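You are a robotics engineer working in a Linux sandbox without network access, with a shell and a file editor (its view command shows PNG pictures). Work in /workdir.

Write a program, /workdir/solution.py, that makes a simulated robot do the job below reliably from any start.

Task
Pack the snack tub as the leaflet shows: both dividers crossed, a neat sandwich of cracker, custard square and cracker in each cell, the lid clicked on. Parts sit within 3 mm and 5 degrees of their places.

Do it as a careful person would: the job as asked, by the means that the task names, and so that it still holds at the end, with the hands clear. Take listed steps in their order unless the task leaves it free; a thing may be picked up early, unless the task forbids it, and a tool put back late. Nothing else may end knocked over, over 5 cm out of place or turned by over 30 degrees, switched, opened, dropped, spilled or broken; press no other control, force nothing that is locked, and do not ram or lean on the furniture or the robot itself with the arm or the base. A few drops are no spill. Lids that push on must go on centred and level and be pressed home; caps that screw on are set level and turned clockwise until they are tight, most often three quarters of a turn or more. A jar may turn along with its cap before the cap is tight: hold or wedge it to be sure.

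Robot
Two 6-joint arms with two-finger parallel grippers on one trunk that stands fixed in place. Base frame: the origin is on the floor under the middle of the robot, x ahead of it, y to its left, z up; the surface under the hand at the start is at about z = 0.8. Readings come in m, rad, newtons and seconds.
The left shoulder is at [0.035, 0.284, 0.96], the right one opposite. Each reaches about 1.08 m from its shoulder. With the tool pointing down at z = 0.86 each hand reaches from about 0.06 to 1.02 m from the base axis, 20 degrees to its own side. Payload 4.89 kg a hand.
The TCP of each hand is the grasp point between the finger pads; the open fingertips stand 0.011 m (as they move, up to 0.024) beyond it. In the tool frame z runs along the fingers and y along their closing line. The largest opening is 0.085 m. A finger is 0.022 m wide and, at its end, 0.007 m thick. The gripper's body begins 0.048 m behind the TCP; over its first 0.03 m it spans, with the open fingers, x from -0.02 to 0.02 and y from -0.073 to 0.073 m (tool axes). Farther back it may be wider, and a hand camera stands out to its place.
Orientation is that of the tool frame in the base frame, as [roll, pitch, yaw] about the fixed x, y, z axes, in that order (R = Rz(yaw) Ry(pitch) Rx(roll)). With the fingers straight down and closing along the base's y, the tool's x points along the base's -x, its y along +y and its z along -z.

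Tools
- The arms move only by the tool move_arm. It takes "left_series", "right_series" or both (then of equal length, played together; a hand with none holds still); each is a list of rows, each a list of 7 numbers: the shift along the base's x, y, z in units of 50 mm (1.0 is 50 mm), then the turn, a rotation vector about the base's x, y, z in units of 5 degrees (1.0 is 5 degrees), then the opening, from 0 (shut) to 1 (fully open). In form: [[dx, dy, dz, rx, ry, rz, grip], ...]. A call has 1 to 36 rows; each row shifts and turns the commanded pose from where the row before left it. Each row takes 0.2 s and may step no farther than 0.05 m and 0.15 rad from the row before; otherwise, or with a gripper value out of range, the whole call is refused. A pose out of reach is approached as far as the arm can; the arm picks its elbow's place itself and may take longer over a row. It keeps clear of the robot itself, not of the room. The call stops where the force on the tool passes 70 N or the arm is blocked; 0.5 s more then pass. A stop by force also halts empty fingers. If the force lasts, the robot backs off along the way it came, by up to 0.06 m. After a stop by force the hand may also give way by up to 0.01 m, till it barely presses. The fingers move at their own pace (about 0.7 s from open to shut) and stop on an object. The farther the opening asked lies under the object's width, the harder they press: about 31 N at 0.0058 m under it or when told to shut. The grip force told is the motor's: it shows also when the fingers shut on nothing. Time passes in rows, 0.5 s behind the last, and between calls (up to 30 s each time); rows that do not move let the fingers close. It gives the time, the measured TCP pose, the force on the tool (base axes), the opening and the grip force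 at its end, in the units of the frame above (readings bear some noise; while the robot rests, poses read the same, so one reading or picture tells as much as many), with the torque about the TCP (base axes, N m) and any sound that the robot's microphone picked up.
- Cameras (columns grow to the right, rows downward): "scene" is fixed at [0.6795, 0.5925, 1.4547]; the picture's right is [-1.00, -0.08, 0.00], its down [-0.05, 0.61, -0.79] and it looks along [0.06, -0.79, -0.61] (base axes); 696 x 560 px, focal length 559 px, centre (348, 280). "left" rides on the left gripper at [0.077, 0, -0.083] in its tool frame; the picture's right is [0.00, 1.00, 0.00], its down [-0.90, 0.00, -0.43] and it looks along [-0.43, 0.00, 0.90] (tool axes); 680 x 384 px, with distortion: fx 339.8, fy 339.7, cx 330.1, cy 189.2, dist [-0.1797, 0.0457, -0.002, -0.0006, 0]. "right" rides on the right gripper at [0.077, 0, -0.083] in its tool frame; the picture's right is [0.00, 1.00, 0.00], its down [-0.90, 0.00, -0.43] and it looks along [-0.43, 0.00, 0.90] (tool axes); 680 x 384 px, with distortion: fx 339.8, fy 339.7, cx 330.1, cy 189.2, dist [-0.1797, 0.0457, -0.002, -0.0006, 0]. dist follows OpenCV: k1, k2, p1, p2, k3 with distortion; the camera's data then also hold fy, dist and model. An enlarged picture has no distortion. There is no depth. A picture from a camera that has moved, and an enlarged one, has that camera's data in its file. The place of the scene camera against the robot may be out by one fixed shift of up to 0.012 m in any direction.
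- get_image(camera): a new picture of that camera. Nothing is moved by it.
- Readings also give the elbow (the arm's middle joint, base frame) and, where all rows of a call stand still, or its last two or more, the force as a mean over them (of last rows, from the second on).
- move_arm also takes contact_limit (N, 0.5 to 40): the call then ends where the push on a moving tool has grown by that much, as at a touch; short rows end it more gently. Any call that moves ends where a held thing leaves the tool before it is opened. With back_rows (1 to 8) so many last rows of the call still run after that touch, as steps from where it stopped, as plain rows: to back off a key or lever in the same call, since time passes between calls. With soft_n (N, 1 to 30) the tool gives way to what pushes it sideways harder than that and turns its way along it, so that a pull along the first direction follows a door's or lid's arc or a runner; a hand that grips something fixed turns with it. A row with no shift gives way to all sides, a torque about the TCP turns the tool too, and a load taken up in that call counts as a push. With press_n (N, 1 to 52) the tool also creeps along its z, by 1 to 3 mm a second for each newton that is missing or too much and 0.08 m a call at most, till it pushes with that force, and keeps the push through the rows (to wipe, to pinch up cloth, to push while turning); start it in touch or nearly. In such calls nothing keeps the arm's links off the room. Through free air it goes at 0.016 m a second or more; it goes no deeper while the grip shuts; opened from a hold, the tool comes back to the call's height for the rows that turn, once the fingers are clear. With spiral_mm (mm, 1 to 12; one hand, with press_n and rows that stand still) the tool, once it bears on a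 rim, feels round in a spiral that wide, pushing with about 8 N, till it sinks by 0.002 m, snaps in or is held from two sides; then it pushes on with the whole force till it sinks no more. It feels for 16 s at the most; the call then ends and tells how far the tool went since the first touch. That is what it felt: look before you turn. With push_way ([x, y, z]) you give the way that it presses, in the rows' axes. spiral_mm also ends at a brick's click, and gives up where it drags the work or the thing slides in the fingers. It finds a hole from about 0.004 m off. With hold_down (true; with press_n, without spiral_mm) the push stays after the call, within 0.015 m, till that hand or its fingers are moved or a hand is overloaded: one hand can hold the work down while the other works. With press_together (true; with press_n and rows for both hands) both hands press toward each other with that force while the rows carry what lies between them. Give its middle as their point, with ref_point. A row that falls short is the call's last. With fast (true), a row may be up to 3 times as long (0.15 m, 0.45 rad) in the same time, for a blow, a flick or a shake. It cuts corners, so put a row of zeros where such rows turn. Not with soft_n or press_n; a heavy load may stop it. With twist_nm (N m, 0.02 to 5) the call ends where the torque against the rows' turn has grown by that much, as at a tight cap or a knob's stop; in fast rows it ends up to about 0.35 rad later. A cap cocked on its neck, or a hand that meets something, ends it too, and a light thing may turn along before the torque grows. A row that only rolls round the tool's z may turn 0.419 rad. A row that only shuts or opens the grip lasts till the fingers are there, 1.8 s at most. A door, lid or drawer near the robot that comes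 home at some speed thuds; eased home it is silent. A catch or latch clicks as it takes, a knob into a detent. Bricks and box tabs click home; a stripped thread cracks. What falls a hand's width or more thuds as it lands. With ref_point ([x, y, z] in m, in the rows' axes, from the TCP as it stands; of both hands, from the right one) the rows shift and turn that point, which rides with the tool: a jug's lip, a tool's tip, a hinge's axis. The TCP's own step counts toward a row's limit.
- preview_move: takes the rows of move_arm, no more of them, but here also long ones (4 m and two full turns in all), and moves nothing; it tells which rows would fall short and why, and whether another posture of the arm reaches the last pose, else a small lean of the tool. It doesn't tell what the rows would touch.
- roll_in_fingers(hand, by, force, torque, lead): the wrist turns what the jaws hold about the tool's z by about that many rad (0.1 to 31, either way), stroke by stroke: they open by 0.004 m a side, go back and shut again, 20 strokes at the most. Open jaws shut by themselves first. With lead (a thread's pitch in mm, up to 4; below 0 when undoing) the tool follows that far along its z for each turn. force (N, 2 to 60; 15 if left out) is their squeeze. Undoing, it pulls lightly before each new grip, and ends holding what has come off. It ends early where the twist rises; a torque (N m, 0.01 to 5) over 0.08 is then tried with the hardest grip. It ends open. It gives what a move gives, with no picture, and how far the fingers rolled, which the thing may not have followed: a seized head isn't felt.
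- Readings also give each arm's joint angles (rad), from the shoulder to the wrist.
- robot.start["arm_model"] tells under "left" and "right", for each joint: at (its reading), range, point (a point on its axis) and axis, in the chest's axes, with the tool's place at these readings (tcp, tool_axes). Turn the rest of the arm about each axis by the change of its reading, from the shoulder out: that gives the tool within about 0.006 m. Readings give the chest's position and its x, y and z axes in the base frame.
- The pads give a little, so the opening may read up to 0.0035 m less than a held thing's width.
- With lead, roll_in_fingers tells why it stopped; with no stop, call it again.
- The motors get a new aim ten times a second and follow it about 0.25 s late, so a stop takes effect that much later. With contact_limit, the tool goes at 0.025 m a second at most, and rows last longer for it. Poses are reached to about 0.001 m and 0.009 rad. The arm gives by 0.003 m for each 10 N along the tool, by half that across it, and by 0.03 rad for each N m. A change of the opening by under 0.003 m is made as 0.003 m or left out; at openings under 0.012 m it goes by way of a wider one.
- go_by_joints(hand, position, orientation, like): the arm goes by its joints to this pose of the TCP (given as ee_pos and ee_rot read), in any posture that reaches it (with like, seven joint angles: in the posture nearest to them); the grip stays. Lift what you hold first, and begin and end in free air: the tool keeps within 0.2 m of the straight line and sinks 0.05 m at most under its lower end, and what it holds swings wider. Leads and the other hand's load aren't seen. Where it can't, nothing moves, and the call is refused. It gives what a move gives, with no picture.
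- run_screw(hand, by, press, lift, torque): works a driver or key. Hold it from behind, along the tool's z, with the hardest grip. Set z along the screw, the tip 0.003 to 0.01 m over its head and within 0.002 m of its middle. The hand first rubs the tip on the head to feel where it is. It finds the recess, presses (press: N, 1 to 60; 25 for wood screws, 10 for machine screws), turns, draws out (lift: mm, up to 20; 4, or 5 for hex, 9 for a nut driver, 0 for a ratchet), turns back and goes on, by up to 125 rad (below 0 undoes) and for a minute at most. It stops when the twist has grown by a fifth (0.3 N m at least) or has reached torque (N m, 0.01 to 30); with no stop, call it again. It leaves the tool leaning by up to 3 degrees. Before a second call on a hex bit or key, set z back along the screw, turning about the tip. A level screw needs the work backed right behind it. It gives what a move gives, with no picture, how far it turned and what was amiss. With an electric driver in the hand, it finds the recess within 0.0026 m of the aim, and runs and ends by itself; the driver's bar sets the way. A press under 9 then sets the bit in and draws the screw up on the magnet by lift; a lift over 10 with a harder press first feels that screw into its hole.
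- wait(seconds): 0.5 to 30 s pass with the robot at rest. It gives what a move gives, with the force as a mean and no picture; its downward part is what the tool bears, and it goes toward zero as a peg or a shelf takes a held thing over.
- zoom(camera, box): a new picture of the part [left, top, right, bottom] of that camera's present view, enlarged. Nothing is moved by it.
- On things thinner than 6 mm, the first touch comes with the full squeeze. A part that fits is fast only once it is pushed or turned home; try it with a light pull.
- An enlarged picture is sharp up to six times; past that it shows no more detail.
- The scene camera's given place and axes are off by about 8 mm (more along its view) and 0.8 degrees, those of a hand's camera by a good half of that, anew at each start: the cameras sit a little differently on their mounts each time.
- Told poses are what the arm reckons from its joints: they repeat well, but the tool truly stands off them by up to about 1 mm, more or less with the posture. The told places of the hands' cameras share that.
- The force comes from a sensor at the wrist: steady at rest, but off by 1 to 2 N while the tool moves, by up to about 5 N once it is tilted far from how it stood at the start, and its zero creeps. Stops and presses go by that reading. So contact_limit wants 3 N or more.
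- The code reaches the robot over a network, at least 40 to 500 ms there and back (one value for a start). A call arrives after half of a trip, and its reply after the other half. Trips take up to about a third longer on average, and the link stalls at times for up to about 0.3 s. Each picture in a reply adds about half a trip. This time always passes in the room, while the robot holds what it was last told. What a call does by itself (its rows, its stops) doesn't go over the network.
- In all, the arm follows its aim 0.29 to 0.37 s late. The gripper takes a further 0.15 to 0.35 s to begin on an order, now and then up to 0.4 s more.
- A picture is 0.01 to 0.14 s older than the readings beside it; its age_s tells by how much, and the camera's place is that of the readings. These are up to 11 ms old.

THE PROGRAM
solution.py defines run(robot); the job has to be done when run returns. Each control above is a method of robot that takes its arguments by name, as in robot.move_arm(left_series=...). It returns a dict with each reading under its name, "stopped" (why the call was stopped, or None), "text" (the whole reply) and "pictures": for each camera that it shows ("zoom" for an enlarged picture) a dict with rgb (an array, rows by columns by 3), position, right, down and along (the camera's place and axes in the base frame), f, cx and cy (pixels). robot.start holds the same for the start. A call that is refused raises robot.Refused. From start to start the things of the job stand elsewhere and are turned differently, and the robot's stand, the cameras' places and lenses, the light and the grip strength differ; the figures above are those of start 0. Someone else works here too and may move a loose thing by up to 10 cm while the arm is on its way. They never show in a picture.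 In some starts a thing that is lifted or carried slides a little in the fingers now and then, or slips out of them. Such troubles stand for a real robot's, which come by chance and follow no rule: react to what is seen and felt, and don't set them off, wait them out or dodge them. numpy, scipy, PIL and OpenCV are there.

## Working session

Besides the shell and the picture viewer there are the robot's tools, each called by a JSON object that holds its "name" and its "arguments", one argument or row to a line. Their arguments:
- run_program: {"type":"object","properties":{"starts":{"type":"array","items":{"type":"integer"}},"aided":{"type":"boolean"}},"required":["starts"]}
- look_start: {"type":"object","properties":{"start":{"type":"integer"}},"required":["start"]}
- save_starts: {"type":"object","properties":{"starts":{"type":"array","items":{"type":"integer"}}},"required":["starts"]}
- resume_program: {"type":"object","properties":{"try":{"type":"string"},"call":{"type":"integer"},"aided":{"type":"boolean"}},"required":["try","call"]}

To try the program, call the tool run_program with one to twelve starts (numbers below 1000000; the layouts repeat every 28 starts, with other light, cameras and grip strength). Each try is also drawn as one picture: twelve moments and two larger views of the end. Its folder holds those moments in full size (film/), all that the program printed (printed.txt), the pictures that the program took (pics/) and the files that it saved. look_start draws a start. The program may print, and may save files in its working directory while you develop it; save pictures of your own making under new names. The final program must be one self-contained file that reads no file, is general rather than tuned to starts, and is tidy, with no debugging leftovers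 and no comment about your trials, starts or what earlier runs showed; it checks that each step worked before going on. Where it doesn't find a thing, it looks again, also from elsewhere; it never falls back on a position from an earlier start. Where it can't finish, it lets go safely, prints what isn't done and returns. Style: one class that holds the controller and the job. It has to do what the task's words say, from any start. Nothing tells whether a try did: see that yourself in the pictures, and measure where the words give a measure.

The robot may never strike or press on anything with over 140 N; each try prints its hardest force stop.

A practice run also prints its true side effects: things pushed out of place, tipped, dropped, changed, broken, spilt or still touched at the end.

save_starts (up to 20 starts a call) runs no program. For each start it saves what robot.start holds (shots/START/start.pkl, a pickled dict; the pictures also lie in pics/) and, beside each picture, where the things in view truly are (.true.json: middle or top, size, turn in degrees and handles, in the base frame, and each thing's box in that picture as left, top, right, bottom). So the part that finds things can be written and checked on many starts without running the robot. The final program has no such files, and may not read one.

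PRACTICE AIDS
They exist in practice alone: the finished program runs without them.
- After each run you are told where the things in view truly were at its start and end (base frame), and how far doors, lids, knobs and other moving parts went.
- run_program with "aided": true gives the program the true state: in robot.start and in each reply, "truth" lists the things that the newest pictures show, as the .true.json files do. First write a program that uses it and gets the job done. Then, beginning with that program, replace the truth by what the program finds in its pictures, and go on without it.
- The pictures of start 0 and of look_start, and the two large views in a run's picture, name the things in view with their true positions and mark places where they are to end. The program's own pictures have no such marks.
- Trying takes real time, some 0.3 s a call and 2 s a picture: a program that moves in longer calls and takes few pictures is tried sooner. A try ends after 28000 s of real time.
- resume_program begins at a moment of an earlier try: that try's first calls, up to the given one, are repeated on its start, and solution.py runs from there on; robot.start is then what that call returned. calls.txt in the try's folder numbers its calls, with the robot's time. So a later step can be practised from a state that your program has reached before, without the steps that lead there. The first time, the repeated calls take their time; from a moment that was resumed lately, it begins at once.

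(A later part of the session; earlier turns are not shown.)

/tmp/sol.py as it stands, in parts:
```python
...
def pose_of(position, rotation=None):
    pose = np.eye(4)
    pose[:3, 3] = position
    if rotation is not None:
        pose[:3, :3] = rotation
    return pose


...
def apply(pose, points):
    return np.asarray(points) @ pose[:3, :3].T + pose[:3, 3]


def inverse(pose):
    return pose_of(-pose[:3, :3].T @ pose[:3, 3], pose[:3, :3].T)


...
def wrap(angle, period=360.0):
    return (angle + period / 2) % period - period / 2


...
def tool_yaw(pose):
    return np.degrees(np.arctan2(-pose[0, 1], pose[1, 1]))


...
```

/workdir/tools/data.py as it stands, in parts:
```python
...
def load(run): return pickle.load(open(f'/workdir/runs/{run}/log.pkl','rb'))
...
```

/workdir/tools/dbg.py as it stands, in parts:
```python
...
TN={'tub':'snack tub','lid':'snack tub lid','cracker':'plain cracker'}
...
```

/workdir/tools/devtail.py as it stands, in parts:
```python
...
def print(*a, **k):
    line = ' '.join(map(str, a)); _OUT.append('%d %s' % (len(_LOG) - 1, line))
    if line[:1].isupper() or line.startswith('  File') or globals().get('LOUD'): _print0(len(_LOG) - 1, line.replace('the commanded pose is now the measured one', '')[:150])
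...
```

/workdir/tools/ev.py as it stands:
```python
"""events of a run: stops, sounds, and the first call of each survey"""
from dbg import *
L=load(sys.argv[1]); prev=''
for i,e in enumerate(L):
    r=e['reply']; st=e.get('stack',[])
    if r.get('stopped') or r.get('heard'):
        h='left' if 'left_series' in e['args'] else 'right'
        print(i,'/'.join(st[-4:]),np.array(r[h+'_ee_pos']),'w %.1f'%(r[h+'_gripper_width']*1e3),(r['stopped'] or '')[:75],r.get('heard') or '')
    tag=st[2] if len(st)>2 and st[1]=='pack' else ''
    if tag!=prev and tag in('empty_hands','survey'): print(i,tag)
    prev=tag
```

View /workdir/view/a.png

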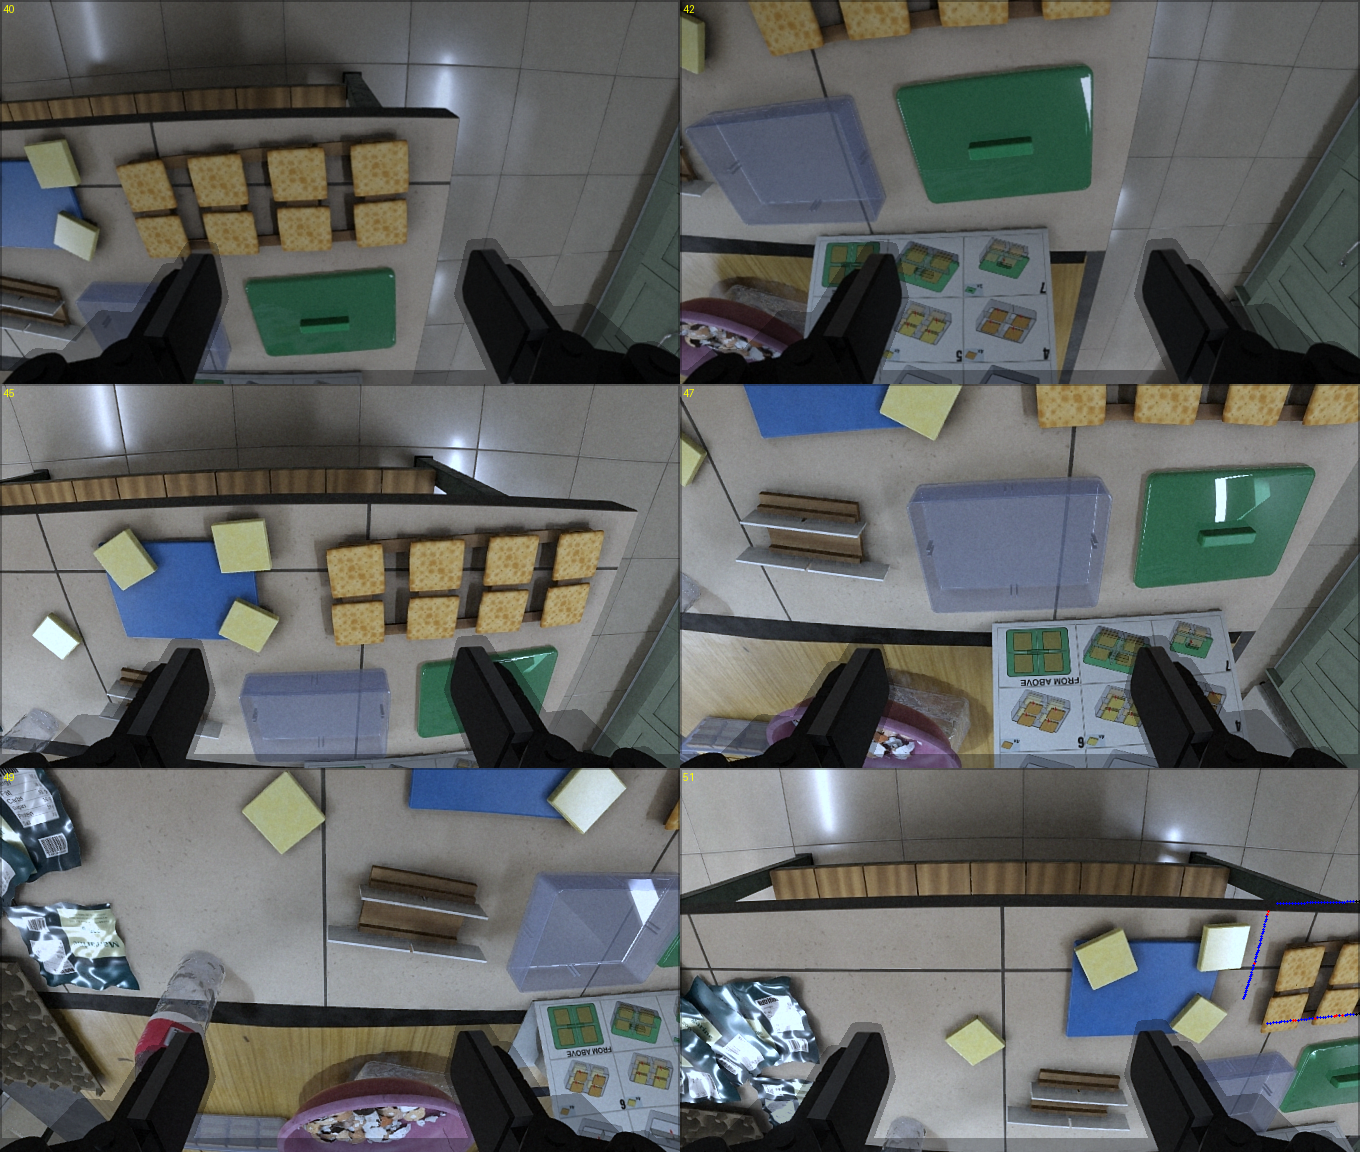

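```bash
cd /workdir/tools; cat ../runs/019_start22/out.txt | head -12; python3 dbg.py 019_start22 fits 52 135 | cut -c1-150; python3 dbg.py 019_start22 list 180 190 | cut -c1-150
```

```text
115   caught at 0.0407
148   caught at 0.0222
166   caught at 0.0127
169   caught at 0.0121
173   caught at 0.0115
178   caught at 0.0109
181 Looking again: the long divider doesn't go in.
204 Looking again: the tub is not in sight.
222 Looking again: the tub is not in sight.
240 Looking again: the tub is not in sight.
258 Looking again: the tub is not in sight.
276 Looking again: the tub is not in sight.
53 IMG look_round/_look
55 IMG look_round/_look
      detect tub sup 0.94 str 0.72 seen 0.88 g-0.1 [ 0.9462 -0.1808  0.823 ] 56.49 err [-0.8  1.2  0. ] y0 t0/0
      detect tub sup 0.94 str 0.72 seen 0.88 g-0.1 [ 0.9462 -0.1808  0.823 ] 56.49 err [-0.8  1.2  0. ] y0 t0/0
57 IMG pick/_look
      pick tub sup 0.95 str 0.77 seen 0.50 g-0.2 [ 0.9465 -0.1801  0.823 ] 56.39 err [-0.5  1.9  0. ] y0 t0/0
      pick tub sup 0.94 str 0.72 seen 0.75 g-0.1 [ 0.9462 -0.1807  0.823 ] 56.46 err [-0.8  1.3  0. ] y0 t0/0
59 IMG pick/_look
      pick tub sup 0.93 str 0.78 seen 0.44 g-0.2 [ 0.9461 -0.1807  0.823 ] 56.29 err [-0.9  1.3  0. ] y0 t0/0
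      pick tub sup 0.94 str 0.74 seen 0.67 g-0.1 [ 0.9462 -0.1807  0.823 ] 56.44 err [-0.8  1.3  0. ] y0 t0/0
64 IMG pick/_look
      measure_load tub sup 0.97 str 0.81 seen 0.18 g-0.4 [ 0.9454 -0.1803  0.8282] 56.82 err [-1.6  1.7  0.2] y1 t0/0
66 IMG set_down/_look
      measure_load tub sup 1.00 str 0.82 seen 0.19 g-0.5 [ 0.8866 -0.2054  0.8313] 96.62 err [-1.4  1.6  1.3] y1 t0/1
72 IMG look_round/_look
74 IMG look_round/_look
      detect tub sup 0.97 str 0.78 seen 0.91 g-0.1 [ 0.8879 -0.2063  0.823 ] 95.93 err [-0.1  0.7 -0. ] y-0 t0/0
      detect tub sup 0.97 str 0.78 seen 0.91 g-0.1 [ 0.8879 -0.2063  0.823 ] 95.93 err [-0.1  0.7 -0. ] y-0 t0/0
      detect tub sup 0.07 str 0.05 seen 0.44 g-0.0 [ 0.7333 -0.3438  0.823 ] 114.45 err [-154.7 -136.8    0. ] y18 t0/0
76 IMG look_round/_look
78 IMG look_round/_look
      detect long divider sup 1.00 str 1.00 seen 0.97 g0.0 [ 0.9581 -0.459   0.823 ] 119.90 err [-0.9  1.   0. ] y-0 t0/0
      detect long divider sup 0.74 str 0.72 seen 1.00 g0.0 [ 0.9224 -0.5089  0.823 ] 119.91 err [-36.6 -48.9   0. ] y-0 t0/0
80 IMG pick/_look
      pick long divider sup 1.00 str 1.00 seen 0.94 g0.0 [ 0.9581 -0.459   0.823 ] -60.14 err [-0.9  1.   0. ] y-0 t0/0
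      pick long divider sup 1.00 str 1.00 seen 0.96 g0.0 [ 0.9581 -0.459   0.823 ] -60.12 err [-0.9  1.   0. ] y-0 t0/0
82 IMG pick/_look
      pick long divider sup 1.00 str 1.00 seen 0.84 g-0.0 [ 0.958 -0.459  0.823] -60.12 err [-1.  1.  0.] y-0 t0/0
      pick long divider sup 1.00 str 1.00 seen 0.93 g0.0 [ 0.9581 -0.459   0.823 ] -60.12 err [-0.9  1.   0. ] y-0 t0/0
87 IMG pick/_look
      measure_load long divider sup 1.00 str 1.00 seen 0.22 g-0.0 [ 0.958  -0.4591  0.8369] -60.00 err [-1.   0.9 -0.1] y-0 t0/0
89 IMG line_up/_look
      measure_load long divider sup 1.00 str 0.93 seen 0.22 g-0.1 [ 0.889  -0.2061  0.866 ] -83.63 err [0.  1.9 0. ] y0 t0/0
      track_tub tub sup 0.96 str 0.72 seen 0.57 g-0.1 [ 0.8876 -0.2067  0.823 ] 95.84 err [-0.4  0.3 -0. ] y-0 t0/0
      track_tub tub sup 0.96 str 0.76 seen 0.80 g-0.1 [ 0.8878 -0.2063  0.823 ] 95.94 err [-0.2  0.7 -0. ] y-0 t0/0
91 IMG line_up/_look
      measure_load long divider sup 1.00 str 0.92 seen 0.22 g-0.1 [ 0.8873 -0.2062  0.8661] -84.26 err [-0.7  0.8  0.1] y-0 t0/0
      track_tub tub sup 0.93 str 0.69 seen 0.56 g-0.0 [ 0.8878 -0.2071  0.823 ] 95.89 err [-0.2 -0.1 -0. ] y-0 t0/0
      track_tub tub sup 0.90 str 0.72 seen 0.80 g-0.1 [ 0.8878 -0.2063  0.823 ] 95.92 err [-0.2  0.7 -0. ] y-0 t0/0
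93 IMG line_up/_look
      measure_load long divider sup 1.00 str 0.92 seen 0.22 g-0.1 [ 0.8874 -0.2062  0.8657] -84.28 err [-0.6  0.8 -0.3] y-0 t0/0
      track_tub tub sup 0.96 str 0.71 seen 0.57 g-0.2 [ 0.8877 -0.2069  0.823 ] 95.82 err [-0.3  0.1 -0. ] y-0 t0/0
      track_tub tub sup 0.93 str 0.74 seen 0.80 g-0.1 [ 0.8878 -0.2063  0.823 ] 95.93 err [-0.2  0.7 -0. ] y-0 t0/0
95 IMG line_up/_look
      measure_load long divider sup 1.00 str 0.92 seen 0.22 g-0.1 [ 0.8884 -0.2066  0.8661] -83.74 err [-0.6  1.4  0.1] y0 t0/0
      track_tub tub sup 0.96 str 0.71 seen 0.57 g-0.2 [ 0.8877 -0.2067  0.823 ] 95.92 err [-0.3  0.3 -0. ] y-0 t0/0
      track_tub tub sup 0.96 str 0.76 seen 0.80 g-0.1 [ 0.8878 -0.2063  0.823 ] 95.95 err [-0.2  0.7 -0. ] y-0 t0/0
97 IMG line_up/_look
      measure_load long divider sup 1.00 str 0.92 seen 0.22 g-0.1 [ 0.8883 -0.2066  0.8662] -84.19 err [-0.7  0.4  0.2] y-0 t0/0
      track_tub tub sup 0.97 str 0.72 seen 0.57 g-0.1 [ 0.8876 -0.2069  0.823 ] 95.87 err [-0.4  0.1 -0. ] y-0 t0/0
      track_tub tub sup 0.94 str 0.75 seen 0.80 g-0.1 [ 0.8878 -0.2063  0.823 ] 95.95 err [-0.2  0.7 -0. ] y-0 t0/0
99 IMG line_up/_look
      measure_load long divider sup 1.00 str 0.92 seen 0.22 g-0.1 [ 0.8871 -0.2058  0.866 ] -84.24 err [0.1 1.2 0. ] y-0 t0/0
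      track_tub tub sup 0.97 str 0.71 seen 0.56 g-0.1 [ 0.8878 -0.2068  0.823 ] 95.85 err [-0.2  0.2 -0. ] y-0 t0/0
      track_tub tub sup 0.94 str 0.75 seen 0.80 g-0.1 [ 0.8878 -0.2063  0.823 ] 95.92 err [-0.2  0.7 -0. ] y-0 t0/0
101 IMG line_up/_look
      measure_load long divider sup 1.00 str 0.93 seen 0.22 g-0.1 [ 0.8887 -0.2065  0.8662] -83.69 err [-0.3  0.5  0.2] y0 t0/0
      track_tub tub sup 0.96 str 0.72 seen 0.57 g-0.1 [ 0.8878 -0.2069  0.823 ] 95.86 err [-0.2  0.1 -0. ] y-0 t0/0
      track_tub tub sup 0.93 str 0.75 seen 0.80 g-0.1 [ 0.8878 -0.2063  0.823 ] 95.93 err [-0.2  0.7 -0. ] y-0 t0/0
103 IMG line_up/_look
      measure_load long divider sup 1.00 str 0.92 seen 0.22 g-0.1 [ 0.8871 -0.2065  0.8658] -84.23 err [ 0.1  1.5 -0.2] y-0 t0/0
      track_tub tub sup 0.97 str 0.71 seen 0.57 g-0.1 [ 0.8877 -0.2067  0.823 ] 95.86 err [-0.3  0.3 -0. ] y-0 t0/0
      track_tub tub sup 0.96 str 0.76 seen 0.80 g-0.1 [ 0.8878 -0.2063  0.823 ] 95.94 err [-0.2  0.7 -0. ] y-0 t0/0
180 work_in/rub/push 36 [ 0.8831 -0.1771  0.855 ] F [0.1, 0.4, 2.5] w 2.7 16.5N 
181 work_in/rub/push 20 [ 0.8836 -0.1769  0.8549] F [-2.9, 0.3, 3.0] w 2.7 16.3N 
182 pack/empty_hands/move 13 [ 0.8845 -0.1766  0.8996] F [-1.1, -0.3, -1.6] w 2.7 16.1N 
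183 carry/travel/move 14 [ 0.9432 -0.4327  0.8661] F [-3.1, 3.6, 16.2] w 3.0 16.0N 
184 IMG set_down/_look
      measure_load long divider sup 0.94 str 0.90 seen 0.22 g-0.1 [ 0.9577 -0.4585  0.8419] -60.73 err [-0.3  1.5 -4.1] y0 t1/7
185 pack/empty_hands/set_down 11 [ 0.9434 -0.4331  0.866 ] F [-1.0, -0.4, 1.6] w 3.0 15.8N stopped in row 3 (right hand): the force on the tool change
186 set_down/release/set_opening 1 [ 0.9425 -0.4328  0.8652] F [-0.4, 0.3, -0.6] w 16.0 0.1N 
187 set_down/release/move 5 [ 0.9425 -0.4329  0.8769] F [-1.5, 0.0, -0.4] w 16.0 0.0N 
188 set_down/release/move 3 [ 0.9429 -0.433   0.8949] F [-1.0, -0.7, -0.6] w 16.0 0.0N 
189 pack/empty_hands/set_opening 1 [0.46   0.5    1.0807] F [0.3, 0.3, 0.2] w 85.1 0.0N 
```

View /workdir/runs/019_start22/film.png

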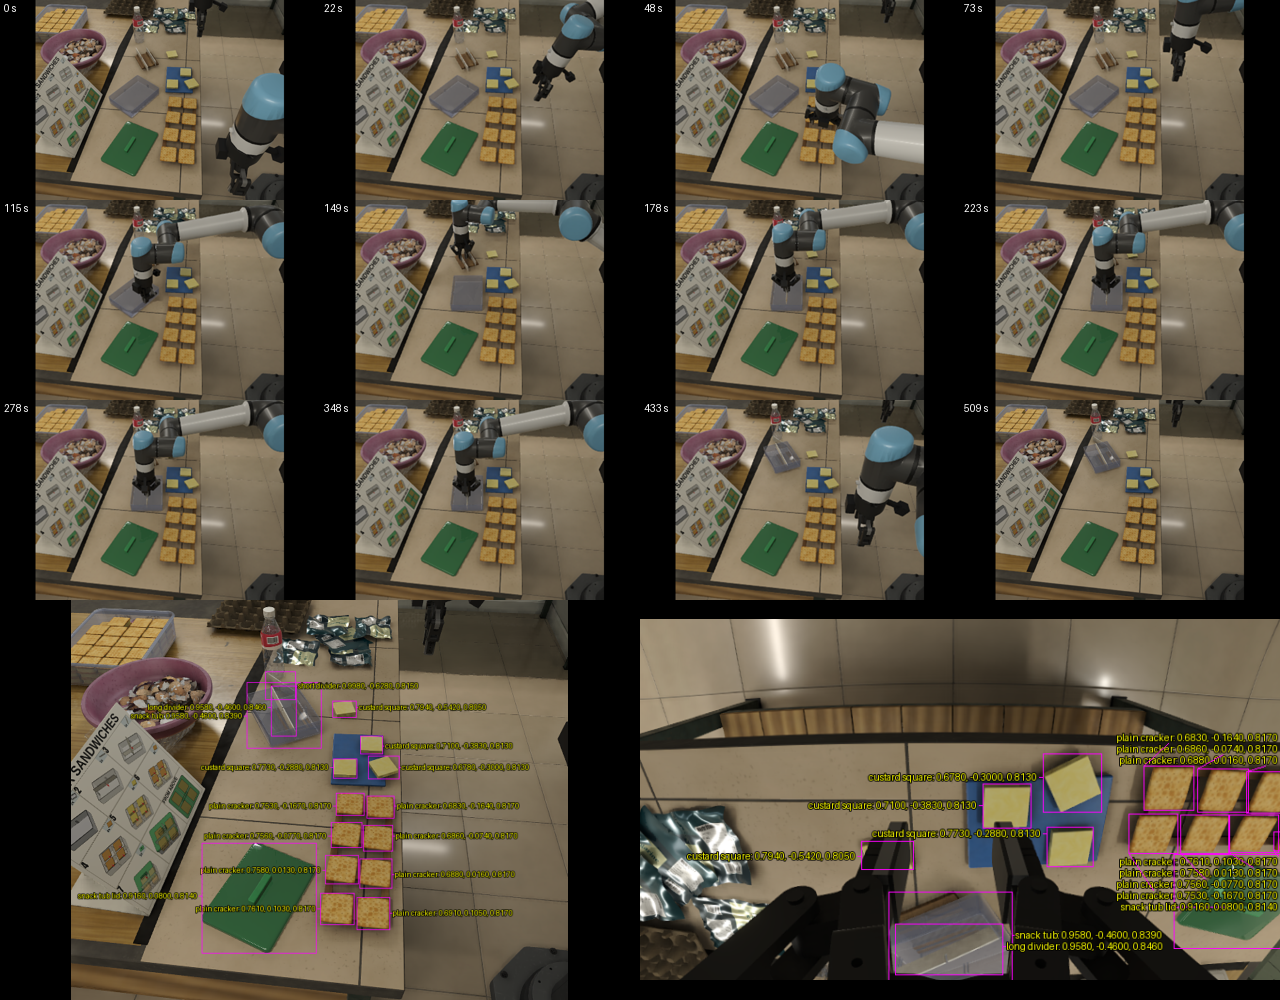

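```bash
cd /workdir/tools; cat > fl.py <<'E'
from dbg import *
L=load(sys.argv[1]); a,b=int(sys.argv[2]),int(sys.argv[3]); st=int(sys.argv[4]) if len(sys.argv)>4 else 1
for i in range(a,b):
    e=L[i]; r=e['reply']
    if e['call']=='move_arm' and ((i-a)%st==0 or 'rub' in e['stack']):
        h='left' if 'left_series' in e['args'] else 'right'
        T=[t for t in r.get('truth') or [] if t['name']=='snack tub']
        print(i,e['stack'][-2],(np.array(r[h+'_ee_pos'])*1e3).round(1),np.degrees(r[h+'_ee_rot']).round(1),r.get(h+'_mean force'),r[h+'_torque'],T[0]['centre'] if T else '')
E
python3 fl.py 019_start22 104 183 3; python3 dbg.py 019_start22 show 103 184; cat ../runs/019_start10/out.txt | head -20
```

```text
104 sink [ 884.5 -177.4  890.8] [-179.8    0.    95.6] [-0.96, -0.03, -0.9] [0.02, -0.16, -0.01] [0.888, -0.207, 0.823]
107 sink [ 884.6 -177.3  888.8] [-179.8    0.    95.6] [-1.28, 0.34, -0.3] [-0.02, -0.21, 0.01] [0.888, -0.207, 0.823]
110 sink [ 884.4 -177.3  886.4] [-179.8    0.    95.6] [-1.37, 0.02, -0.24] [0.01, -0.2, 0.01] [0.888, -0.207, 0.823]
113 sink [ 884.5 -177.2  885.3] [-179.8    0.    95.6] [-1.73, 0.31, 0.13] [-0.05, -0.27, 0.01] [0.888, -0.207, 0.823]
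116 rub [ 883.9 -177.4  883.4] [-179.8    0.    95.6] [-1.51, -0.29, 0.14] [0.02, -0.21, 0.02] [0.888, -0.207, 0.823]
119 sink [ 885.  -177.1  882.6] [-179.8    0.    95.6] [-1.43, -0.06, 0.31] [-0.01, -0.25, 0.02] [0.888, -0.207, 0.823]
122 sink [ 884.8 -177.3  880.3] [-179.8    0.    95.6] [-1.65, 0.42, -0.26] [-0.07, -0.21, 0.02] [0.888, -0.207, 0.823]
125 sink [ 884.9 -177.1  879.5] [-179.8    0.    95.6] [-1.26, -0.15, 0.11] [0.04, -0.16, 0.02] [0.888, -0.207, 0.823]
128 sink [ 884.8 -177.2  877.4] [-179.8    0.    95.6] [-1.36, 0.39, 0.23] [-0.03, -0.18, 0.01] [0.888, -0.207, 0.823]
131 sink [ 884.8 -177.1  875.2] [-179.8    0.    95.6] [-1.17, -0.15, -0.22] [0.02, -0.15, 0.01] [0.888, -0.207, 0.823]
134 sink [ 884.9 -177.1  873.2] [-179.8    0.    95.6] [-0.95, -0.33, 0.06] [0.07, -0.1, 0.01] [0.888, -0.207, 0.823]
137 sink [ 884.7 -176.9  872.2] [-179.8    0.    95.6] [-1.1, -0.19, -0.16] [0.05, -0.14, 0.01] [0.888, -0.207, 0.823]
140 sink [ 884.9 -177.   870. ] [-179.8    0.    95.6] [-1.73, -0.18, 0.02] [0.03, -0.26, 0.01] [0.888, -0.207, 0.823]
143 sink [ 884.9 -176.7  868. ] [-179.8    0.    95.6] [-1.58, -0.2, -0.65] [0.04, -0.2, 0.01] [0.888, -0.207, 0.823]
146 sink [ 884.8 -176.9  866.9] [-179.8    0.    95.6] [-1.39, 0.2, -0.92] [-0.02, -0.18, 0.01] [0.888, -0.207, 0.823]
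149 rub [ 884.8 -176.9  865.7] [-179.8    0.1   95.6] [-1.12, -0.31, 0.48] [-0.02, -0.12, 0.0] [0.888, -0.207, 0.823]
152 sink [ 884.6 -176.9  864.7] [-179.8    0.4   95.6] [-1.21, -0.07, 1.46] [-0.2, -0.2, 0.01] [0.888, -0.207, 0.823]
155 sink [ 884.4 -177.   863.1] [-179.8    0.4   95.6] [-1.01, -0.11, 1.56] [-0.2, -0.2, 0.03] [0.888, -0.207, 0.823]
158 sink [ 884.1 -177.2  861.4] [-179.8    0.5   95.6] [-0.78, -0.1, 1.66] [-0.16, -0.19, 0.02] [0.888, -0.207, 0.823]
161 sink [ 884.2 -177.3  859.4] [-179.8    0.4   95.6] [-0.75, -0.18, 1.37] [-0.18, -0.16, 0.01] [0.888, -0.207, 0.823]
164 sink [ 884.1 -177.1  857.6] [-179.8    0.4   95.6] [-0.86, 0.05, 1.71] [-0.14, -0.14, 0.01] [0.888, -0.208, 0.823]
167 rub [ 884.5 -177.   856.8] [-179.8    0.3   95.5] [-1.94, -0.5, 2.45] [-0.13, -0.13, -0.01] [0.888, -0.207, 0.823]
170 rub [ 884.8 -177.2  856.4] [-179.9    0.2   95.6] None [-0.1, -0.2, 0.01] [0.889, -0.207, 0.823]
171 rub [ 884.4 -177.3  856.3] [-179.8    0.3   95.5] [-1.94, -0.46, 3.07] [-0.07, -0.1, -0.02] [0.888, -0.208, 0.823]
173 sink [ 884.5 -177.3  856.1] [-179.9    0.3   95.5] [-1.11, -0.31, 4.49] [-0.11, -0.12, -0.02] [0.888, -0.208, 0.823]
174 rub [ 884.1 -175.8  855.8] [-179.8    0.2   95.6] None [-0.14, -0.18, 0.0] [0.888, -0.206, 0.823]
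175 rub [ 883.6 -177.3  855.5] [-179.7    0.2   95.5] None [-0.09, -0.13, -0.01] [0.887, -0.208, 0.823]
176 rub [ 883.8 -177.2  855.5] [-179.7    0.2   95.5] [-1.93, -0.43, 3.18] [-0.05, -0.11, -0.02] [0.887, -0.208, 0.823]
179 rub [ 884.4 -174.7  855. ] [-179.8    0.2   95.5] None [-0.06, -0.15, 0.0] [0.888, -0.205, 0.823]
180 rub [ 883.1 -177.1  855. ] [-179.9    0.1   95.6] None [-0.12, -0.17, 0.03] [0.887, -0.208, 0.823]
181 rub [ 883.6 -176.9  854.9] [-179.7    0.1   95.5] [-2.89, 0.39, 3.0] [-0.16, -0.18, -0.03] [0.887, -0.207, 0.823]
182 empty_hands [ 884.5 -176.6  899.6] [-179.8   -0.1   95.6] None [0.07, -0.14, 0.0] [0.888, -0.207, 0.867]
175   caught at 0.0002
182 long divider [0. 0.] off [ 0.   0.2 -1. ] 0.2 0.0 tub moved [0.1 0. ]
216   caught at 0.0417
251   caught at 0.0221
255   caught at 0.0209
270   caught at 0.0138
273   caught at 0.0132
278   caught at 0.012
283   caught at 0.0114
286 Looking again: the short divider doesn't go in.
309 Looking again: the tub is not in sight.
327 Looking again: the tub is not in sight.
349 Looking again: no short divider is in sight.
367 Looking again: the tub is not in sight.
385 Looking again: the tub is not in sight.
```

View /workdir/view/a.png

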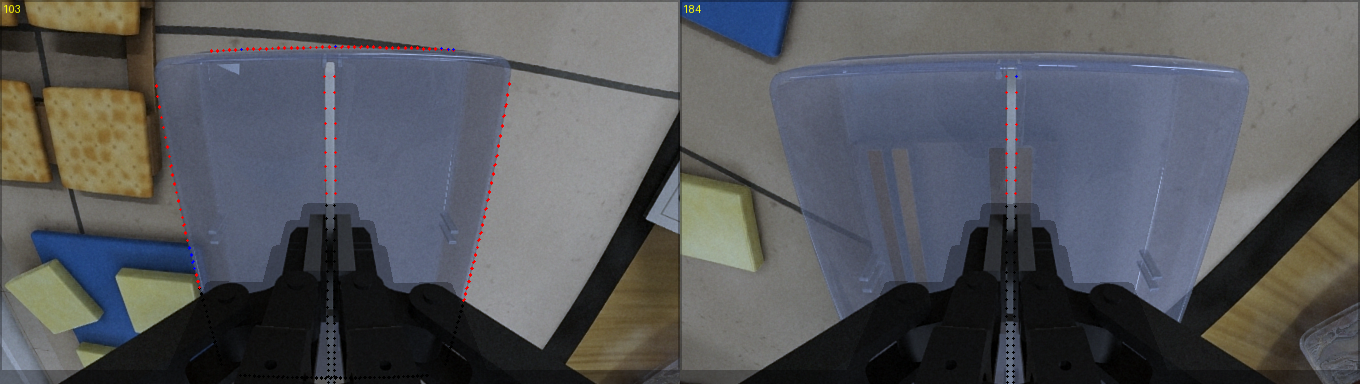

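```bash
cd /workdir/tools; cat > slides.py <<'E'
"""changes of the true in-hand pose of carried parts"""
from dbg import *
for run in sys.argv[1:]:
    L=load(run); kind=None; out=[]; carries=0
    for i,e in enumerate(L):
        r=e['reply']; st=e.get('stack',[])
        if e['call']=='get_image':
            h=e['args']['camera']; ld=e['state']['load']
            if ld and not kind: kind,hand,last=ld[0],h,None; carries+=1
        if kind and ('release' in st or 'survey' in st or ('empty_hands' in st and 'set_opening' in st)): kind=None
        if not kind or 'left_ee_pos' not in r: continue
        tool=pose_of(r[hand+'_ee_pos'],Rotation.from_euler('xyz',r[hand+'_ee_rot']).as_matrix())
        T=[t for t in r.get('truth') or [] if t['name']==TN.get(kind,kind)]
        if not T: continue
        t=min(T,key=lambda t:np.linalg.norm(np.array(t['centre'])-tool[:3,3]))
        now=np.array([*(apply(inverse(tool),t['centre'])*1e3),wrap(t['yaw']-tool_yaw(tool),90),t['tilt']])
        if last is not None:
            d=now-last; d[3]=wrap(d[3],90)
            if (abs(d)>[2.2,2.2,2.2,2.5,1.5]).any() and 'close_lid' not in st: print(run[4:],i,kind[:6],'/'.join(st[-3:]),d.round(0),(r['stopped'] or '')[-75:-50]); last=now
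        else: last=now
    print(run,'carries',carries)
E
python3 slides.py 018_start0 018_start2 018_start19 019_start5 019_start8 019_start10 019_start13 019_start14 019_start22 019_start25 016_start1
```

```text
018_start0 carries 17
start2 367 cracke lay_food/line_up/move [ 1. -1.  0.  0. -2.] 
018_start2 carries 12
018_start19 carries 17
019_start5 carries 17
start8 448 custar lay_food/line_up/move [ 0.  1. -1.  0.  5.] 
start8 452 custar lay_food/sink/push [ 0.  0. -0.  0. -2.] 
start8 453 custar lay_food/sink/push [-0.  0. -1. -0. -2.] 
019_start8 carries 17
start10 263 short  work_in/sink/push [ 0. -0. -2.  0.  2.] 
start10 268 short  work_in/sink/push [ 0. -0. -1.  0.  2.] 
start10 288 short  carry/travel/move [ 3.  0.  1.  0. 16.] 
start10 290 short  pack/empty_hands/set_down [ -1.   0. -18.   0.  -1.] the commanded pose now li
019_start10 carries 3
019_start13 carries 17
019_start14 carries 15
start22 157 long d work_in/sink/push [ 1.  1. -1.  1.  2.] 
start22 163 long d work_in/sink/push [-1. -0. -1. -0.  2.] 
start22 183 long d carry/travel/move [ 0. -1. -2. -1.  3.] 
019_start22 carries 2
019_start25 carries 17
start1 544 custar lay_food/line_up/move [-1.  0.  1.  0.  2.] 
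start1 555 custar lay_food/sink/push [-0. -0. -0.  0. -3.] 
016_start1 carries 15
```

```bash
cd /workdir/tools; grep -h "slid?" ../runs/019_*/out.txt | cut -c1-80; echo; grep  " off " ../runs/019_*/out.txt | python3 -c "
import sys,re,numpy as np
R=[]
for l in sys.stdin:
    m=re.search(r'off \[(.*?)\] (\S+) (\S+) tub moved \[(.*?)\]',l); v=np.array(m.group(1).split(),float)
    if np.hypot(*v[:2])>1.5 or abs(float(m.group(2)))>1.5: print(l.strip()[12:])
"; grep -h "caught\|pressed\|weight" ../runs/019_start{5,8,13,14,25}/out.txt | awk '{printf "%s %s; ",$1,$NF}'; python3 ev.py 019_start5;  python3 dbg.py 019_start5 list 186 193
```

```text
607    slid? cracker [ 0.5 -0.  -3.4] 0.0 0.72 0.82
770    slid? lid [ 1.8  0.1 -0.1] 0.2 0.94 0.94
447    slid? custard square [-2.4 -0.  -2.7] 4.3 0.36 0.59

start13/out.txt:505 custard square [-0.0485  0.036 ] off [-1.5 -0.6 -0. ] 0.0 0.6 tub moved [-0.1  0. ]
start8/out.txt:370 cracker [-0.0485  0.036 ] off [-1.5  0.5 -0.1] 0.8 3.4 tub moved [-0.1 -0.1]
start8/out.txt:463 custard square [-0.0485 -0.036 ] off [-2.7 -0.6 -0.4] 0.4 1.0 tub moved [0.1 0.1]
173 -0.001; 265 0.0288; 268 0.0282; 283 0.021; 321 -0.0004; 798 0.0013; 804 snap; 806 3.41; 179 0.0002; 255 0.0209; 259 0.0197; 263 0.0191; 275 0.0144; 301 0.0002; 855 0.0037; 862 snap; 864 4.0; 178 -0.0004; 280 0.0144; 306 0.0002; 784 0.0019; 790 snap; 792 3.2299999999999995; 158 -0.0004; 264 0.0002; 710 0.0097; 714 0.0085; 727 0.0025; 734 snap; 736 3.76; 173 0.0002; 276 0.014; 280 0.0128; 305 -0.0004; 779 0.0091; 782 0.0085; 795 0.0025; 801 snap; 803 3.0999999999999996; 192 pack/fetch/pick/move [ 0.9222 -0.4592  0.8624] w 0.0 stopped in row 4 (right hand): the held thing left the tool; the commanded  
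193 empty_hands
197 survey
804 run/pack/close_lid/push [ 0.8966 -0.2311  0.8688] w 70.0  snap
186 IMG pick/_look
      pick short divider sup 0.86 str 0.81 seen 1.00 g0.1 [ 0.9111 -0.4761  0.823 ] -123.94 err [ 0.1 -1.1  0. ] y0 t0/0
      pick short divider sup 0.96 str 0.93 seen 1.00 g0.2 [ 0.9111 -0.4761  0.823 ] -123.98 err [ 0.1 -1.1  0. ] y0 t0/0
187 pick/travel/move 5 [ 0.9222 -0.4592  0.8683] F [0.2, 0.1, 0.5] w 22.4 0.1N 
188 IMG pick/_look
      pick short divider sup 0.91 str 0.83 seen 1.00 g0.1 [ 0.9109 -0.476   0.823 ] -123.96 err [-0.1 -1.   0. ] y0 t0/0
      pick short divider sup 0.94 str 0.91 seen 1.00 g0.2 [ 0.9111 -0.4761  0.823 ] -123.93 err [ 0.1 -1.1  0. ] y0 t0/0
189 fetch/pick/move 2 [ 0.9222 -0.4591  0.8684] F [0.4, -0.1, 0.4] w 22.4 0.0N 
190 pack/fetch/pick 8 [ 0.9223 -0.459   0.8483] F [0.1, 0.1, 0.3] w 22.4 0.1N 
191 fetch/pick/set_opening 1 [ 0.9223 -0.459   0.8483] F [0.2, -0.1, 0.4] w 2.8 38.6N 
192 fetch/pick/move 4 [ 0.9222 -0.4592  0.8624] F [0.3, 0.0, 0.0] w 0.0 32.7N stopped in row 4 (right hand): the held thing left the tool; the comma
```

```bash
cd /workdir/tools; sed -n '/^447/,/^660/p' ../runs/019_start8/out.txt | cut -c1-120 | head -20; python3 dbg.py 019_start8 fits 443 452 | grep -v track | cut -c1-140;  python3 dbg.py 019_start8 fits 538 544 | cut -c1-140; python3 dbg.py 019_start8 show 445 447 449 541 543
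```

```text
447    slid? custard square [-2.4 -0.  -2.7] 4.3 0.36 0.59
456    touch True 0.0033
463 custard square [-0.0485 -0.036 ] off [-2.7 -0.6 -0.4] 0.4 1.0 tub moved [0.1 0.1]
493    touch True 0.0
500 custard square [-0.0485 -0.036 ] off [-1.3 -0.5 -0.5] 0.4 0.9 tub moved [ 0. -0.]
530    touch False 0.0
537 custard square [-0.0485  0.036 ] off [0.4 0.7 0.7] 0.1 1.2 tub moved [ 0. -0.]
543 Looking again: the custard square has moved.
595    touch True 0.0
602 custard square [ 0.0485 -0.036 ] off [-0.3 -0.5 -0.6] 0.3 0.2 tub moved [ 0.2 -0.2]
602 Looking again: no custard square is in sight.
656    touch True 0.0
663 custard square [0.0485 0.036 ] off [-0.2  0.   1.4] 0.5 0.5 tub moved [-0.  -0.2]
693    touch False 0.0
700 cracker [-0.0485 -0.036 ] off [ 0.3 -0.  -0.8] 0.3 2.3 tub moved [-0.1 -0. ]
730    touch True 0.0
737 cracker [-0.0485  0.036 ] off [-1.2  0.7 -0.4] 0.2 2.4 tub moved [0.  0.1]
767    touch False 0.0
774 cracker [ 0.0485 -0.036 ] off [ 0.4 -0.3 -1.9] 0.5 2.8 tub moved [ 0.1 -0. ]
804    touch False 0.0
445 IMG pick/_look
      measure_load custard square sup 0.93 str 0.67 seen 0.54 g-0.0 [ 0.6465 -0.1845  0.8278] -5.35 err [ 0.5 -0.5  0.8] y-0 t0/0
      measure_load custard square sup 1.00 str 0.74 seen 0.55 g-0.1 [ 0.6476 -0.1847  0.8259] -5.35 err [ 1.6 -0.7 -1.1] y-0 t3/0
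447 IMG line_up/_look
      measure_load custard square sup 0.56 str 0.36 seen 0.57 g-0.0 [ 0.8887 -0.1374  0.8569] 10.02 err [-2.3 -0.4  7.9] y0 t0/0
      measure_load custard square sup 0.94 str 0.59 seen 0.57 g-0.1 [ 0.889  -0.1373  0.8542] 10.02 err [-2.  -0.3  5.2] y0 t4/0
449 IMG line_up/_look
      measure_load custard square sup 0.91 str 0.57 seen 0.57 g-0.2 [ 0.8907 -0.1369  0.8564] 10.02 err [-2.3 -0.9  4.4] y0 t0/5
      measure_load custard square sup 0.94 str 0.61 seen 0.57 g0.0 [ 0.8902 -0.137   0.8573] 10.03 err [-2.8 -1.   5.3] y0 t2/5
539 IMG look_round/_look
541 IMG look_round/_look
      detect custard square sup 1.00 str 0.84 seen 1.00 g0.0 [ 0.7326 -0.446   0.8056] 51.14 err [0.6 0.  0.6] y0 t1/0
543 IMG pick/_look
      pick custard square sup 0.04 str 0.01 seen 1.00 g-0.0 [ 0.7319 -0.446   0.8056] 51.22 err [-40.1 -67.    0.6] y-2 t1/0
```

View /workdir/view/a.png

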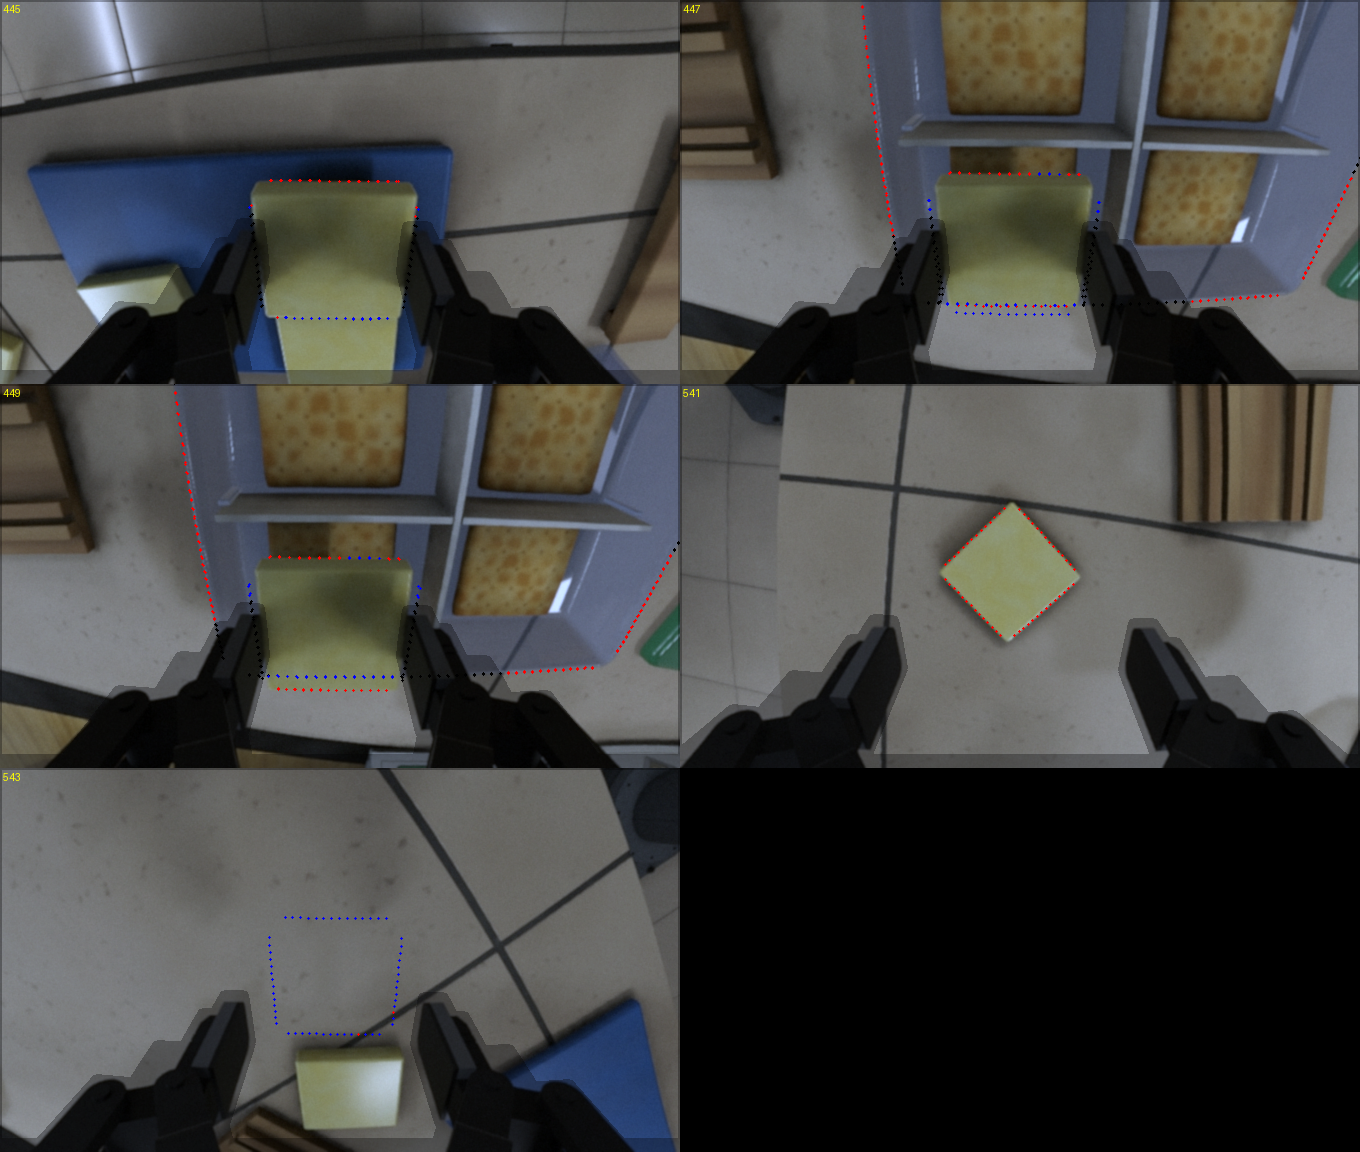

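```bash
cd /workdir/tools; python3 - <<'E'
s=open('slides.py').read()
s=s.replace("""        if e['call']=='get_image':
            h=e['args']['camera']; ld=e['state']['load']
            if ld and not kind: kind,hand,last=ld[0],h,None; carries+=1
""","""        if st[-2:]==['pick','set_opening'] and not kind:
            nxt=[x for x in L[i:i+4] if x['call']=='get_image' and x['state']['load']]
            if nxt: kind,hand,last=nxt[0]['state']['load'][0],nxt[0]['args']['camera'],None; carries+=1
""").replace("[2.2,2.2,2.2,2.5,1.5]","[2.5,2.5,2.5,2.5,2.5]")
open('slides.py','w').write(s)
E
python3 slides.py 018_start0 018_start2 018_start19 019_start5 019_start8 019_start13 019_start14 019_start25 016_start1; python3 dbg.py 019_start13 fits 180 186 | cut -c1-150;  python3 dbg.py 019_start25 fits 175 181 | cut -c1-150; python3 dbg.py 019_start13 show 183 185
```

```text
start0 633 custar carry/travel/move [ -1.  -1.  -1.   0. -11.] 
start0 705 cracke carry/travel/move [-1. -1. 38. -1.  0.] ): the held thing left th
018_start0 carries 17
start2 396 cracke carry/travel/move [  3.  45.  50. -19.  17.] ): the held thing left th
start2 571 custar carry/travel/move [  0.   1.   1.  -1. -10.] 
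018_start2 carries 12
start19 466 custar carry/travel/move [ 1. -0.  0. -1. -9.] 
start19 534 custar carry/travel/move [ 0. -1.  0.  0. -7.] 
018_start19 carries 17
start5 606 cracke carry/travel/move [ 0. -1.  3.  1.  0.] 
019_start5 carries 17
start8 446 custar carry/travel/move [-1. -1.  7. -0.  0.] 
start8 448 custar lay_food/line_up/move [ 0.  1. -1.  0.  5.] 
start8 453 custar lay_food/sink/push [ 0.  0. -1. -0. -4.] 
019_start8 carries 17
start13 447 custar carry/travel/move [-0. -0. -0. -0. -9.] 
019_start13 carries 17
019_start14 carries 15
019_start25 carries 17
start1 544 custar lay_food/line_up/move [-1. -0. -0.  0.  3.] 
start1 555 custar lay_food/sink/push [-0. -0. -0.  0. -3.] 
016_start1 carries 15
183 IMG look_round/_look
185 IMG look_round/_look
      detect tub sup 1.00 str 0.79 seen 0.94 g-0.2 [ 0.9015 -0.2718  0.823 ] 89.78 err [-1.5  1.2  0. ] y-0 t0/0
      detect tub sup 1.00 str 0.79 seen 0.94 g-0.2 [ 0.9015 -0.2718  0.823 ] 89.78 err [-1.5  1.2  0. ] y-0 t0/0
      sits_right long divider sup 0.98 str 0.95 seen 1.00 g-0.1 [ 0.902  -0.2718  0.8221] 89.91 err [-1.   0.2  3.1] y-0 t0/0
178 IMG look_round/_look
180 IMG look_round/_look
      detect tub sup 0.91 str 0.74 seen 0.93 g0.2 [ 0.8876 -0.1442  0.823 ] 94.64 err [-0.4 -0.2 -0. ] y1 t0/0
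      detect tub sup 0.91 str 0.74 seen 0.93 g0.2 [ 0.8876 -0.1442  0.823 ] 94.64 err [-0.4 -0.2  0. ] y1 t0/0
      sits_right long divider sup 0.96 str 0.95 seen 1.00 g0.0 [ 0.8881 -0.1442  0.8129] 94.36 err [ 0.1  0.8 -6.1] y0 t0/0
```

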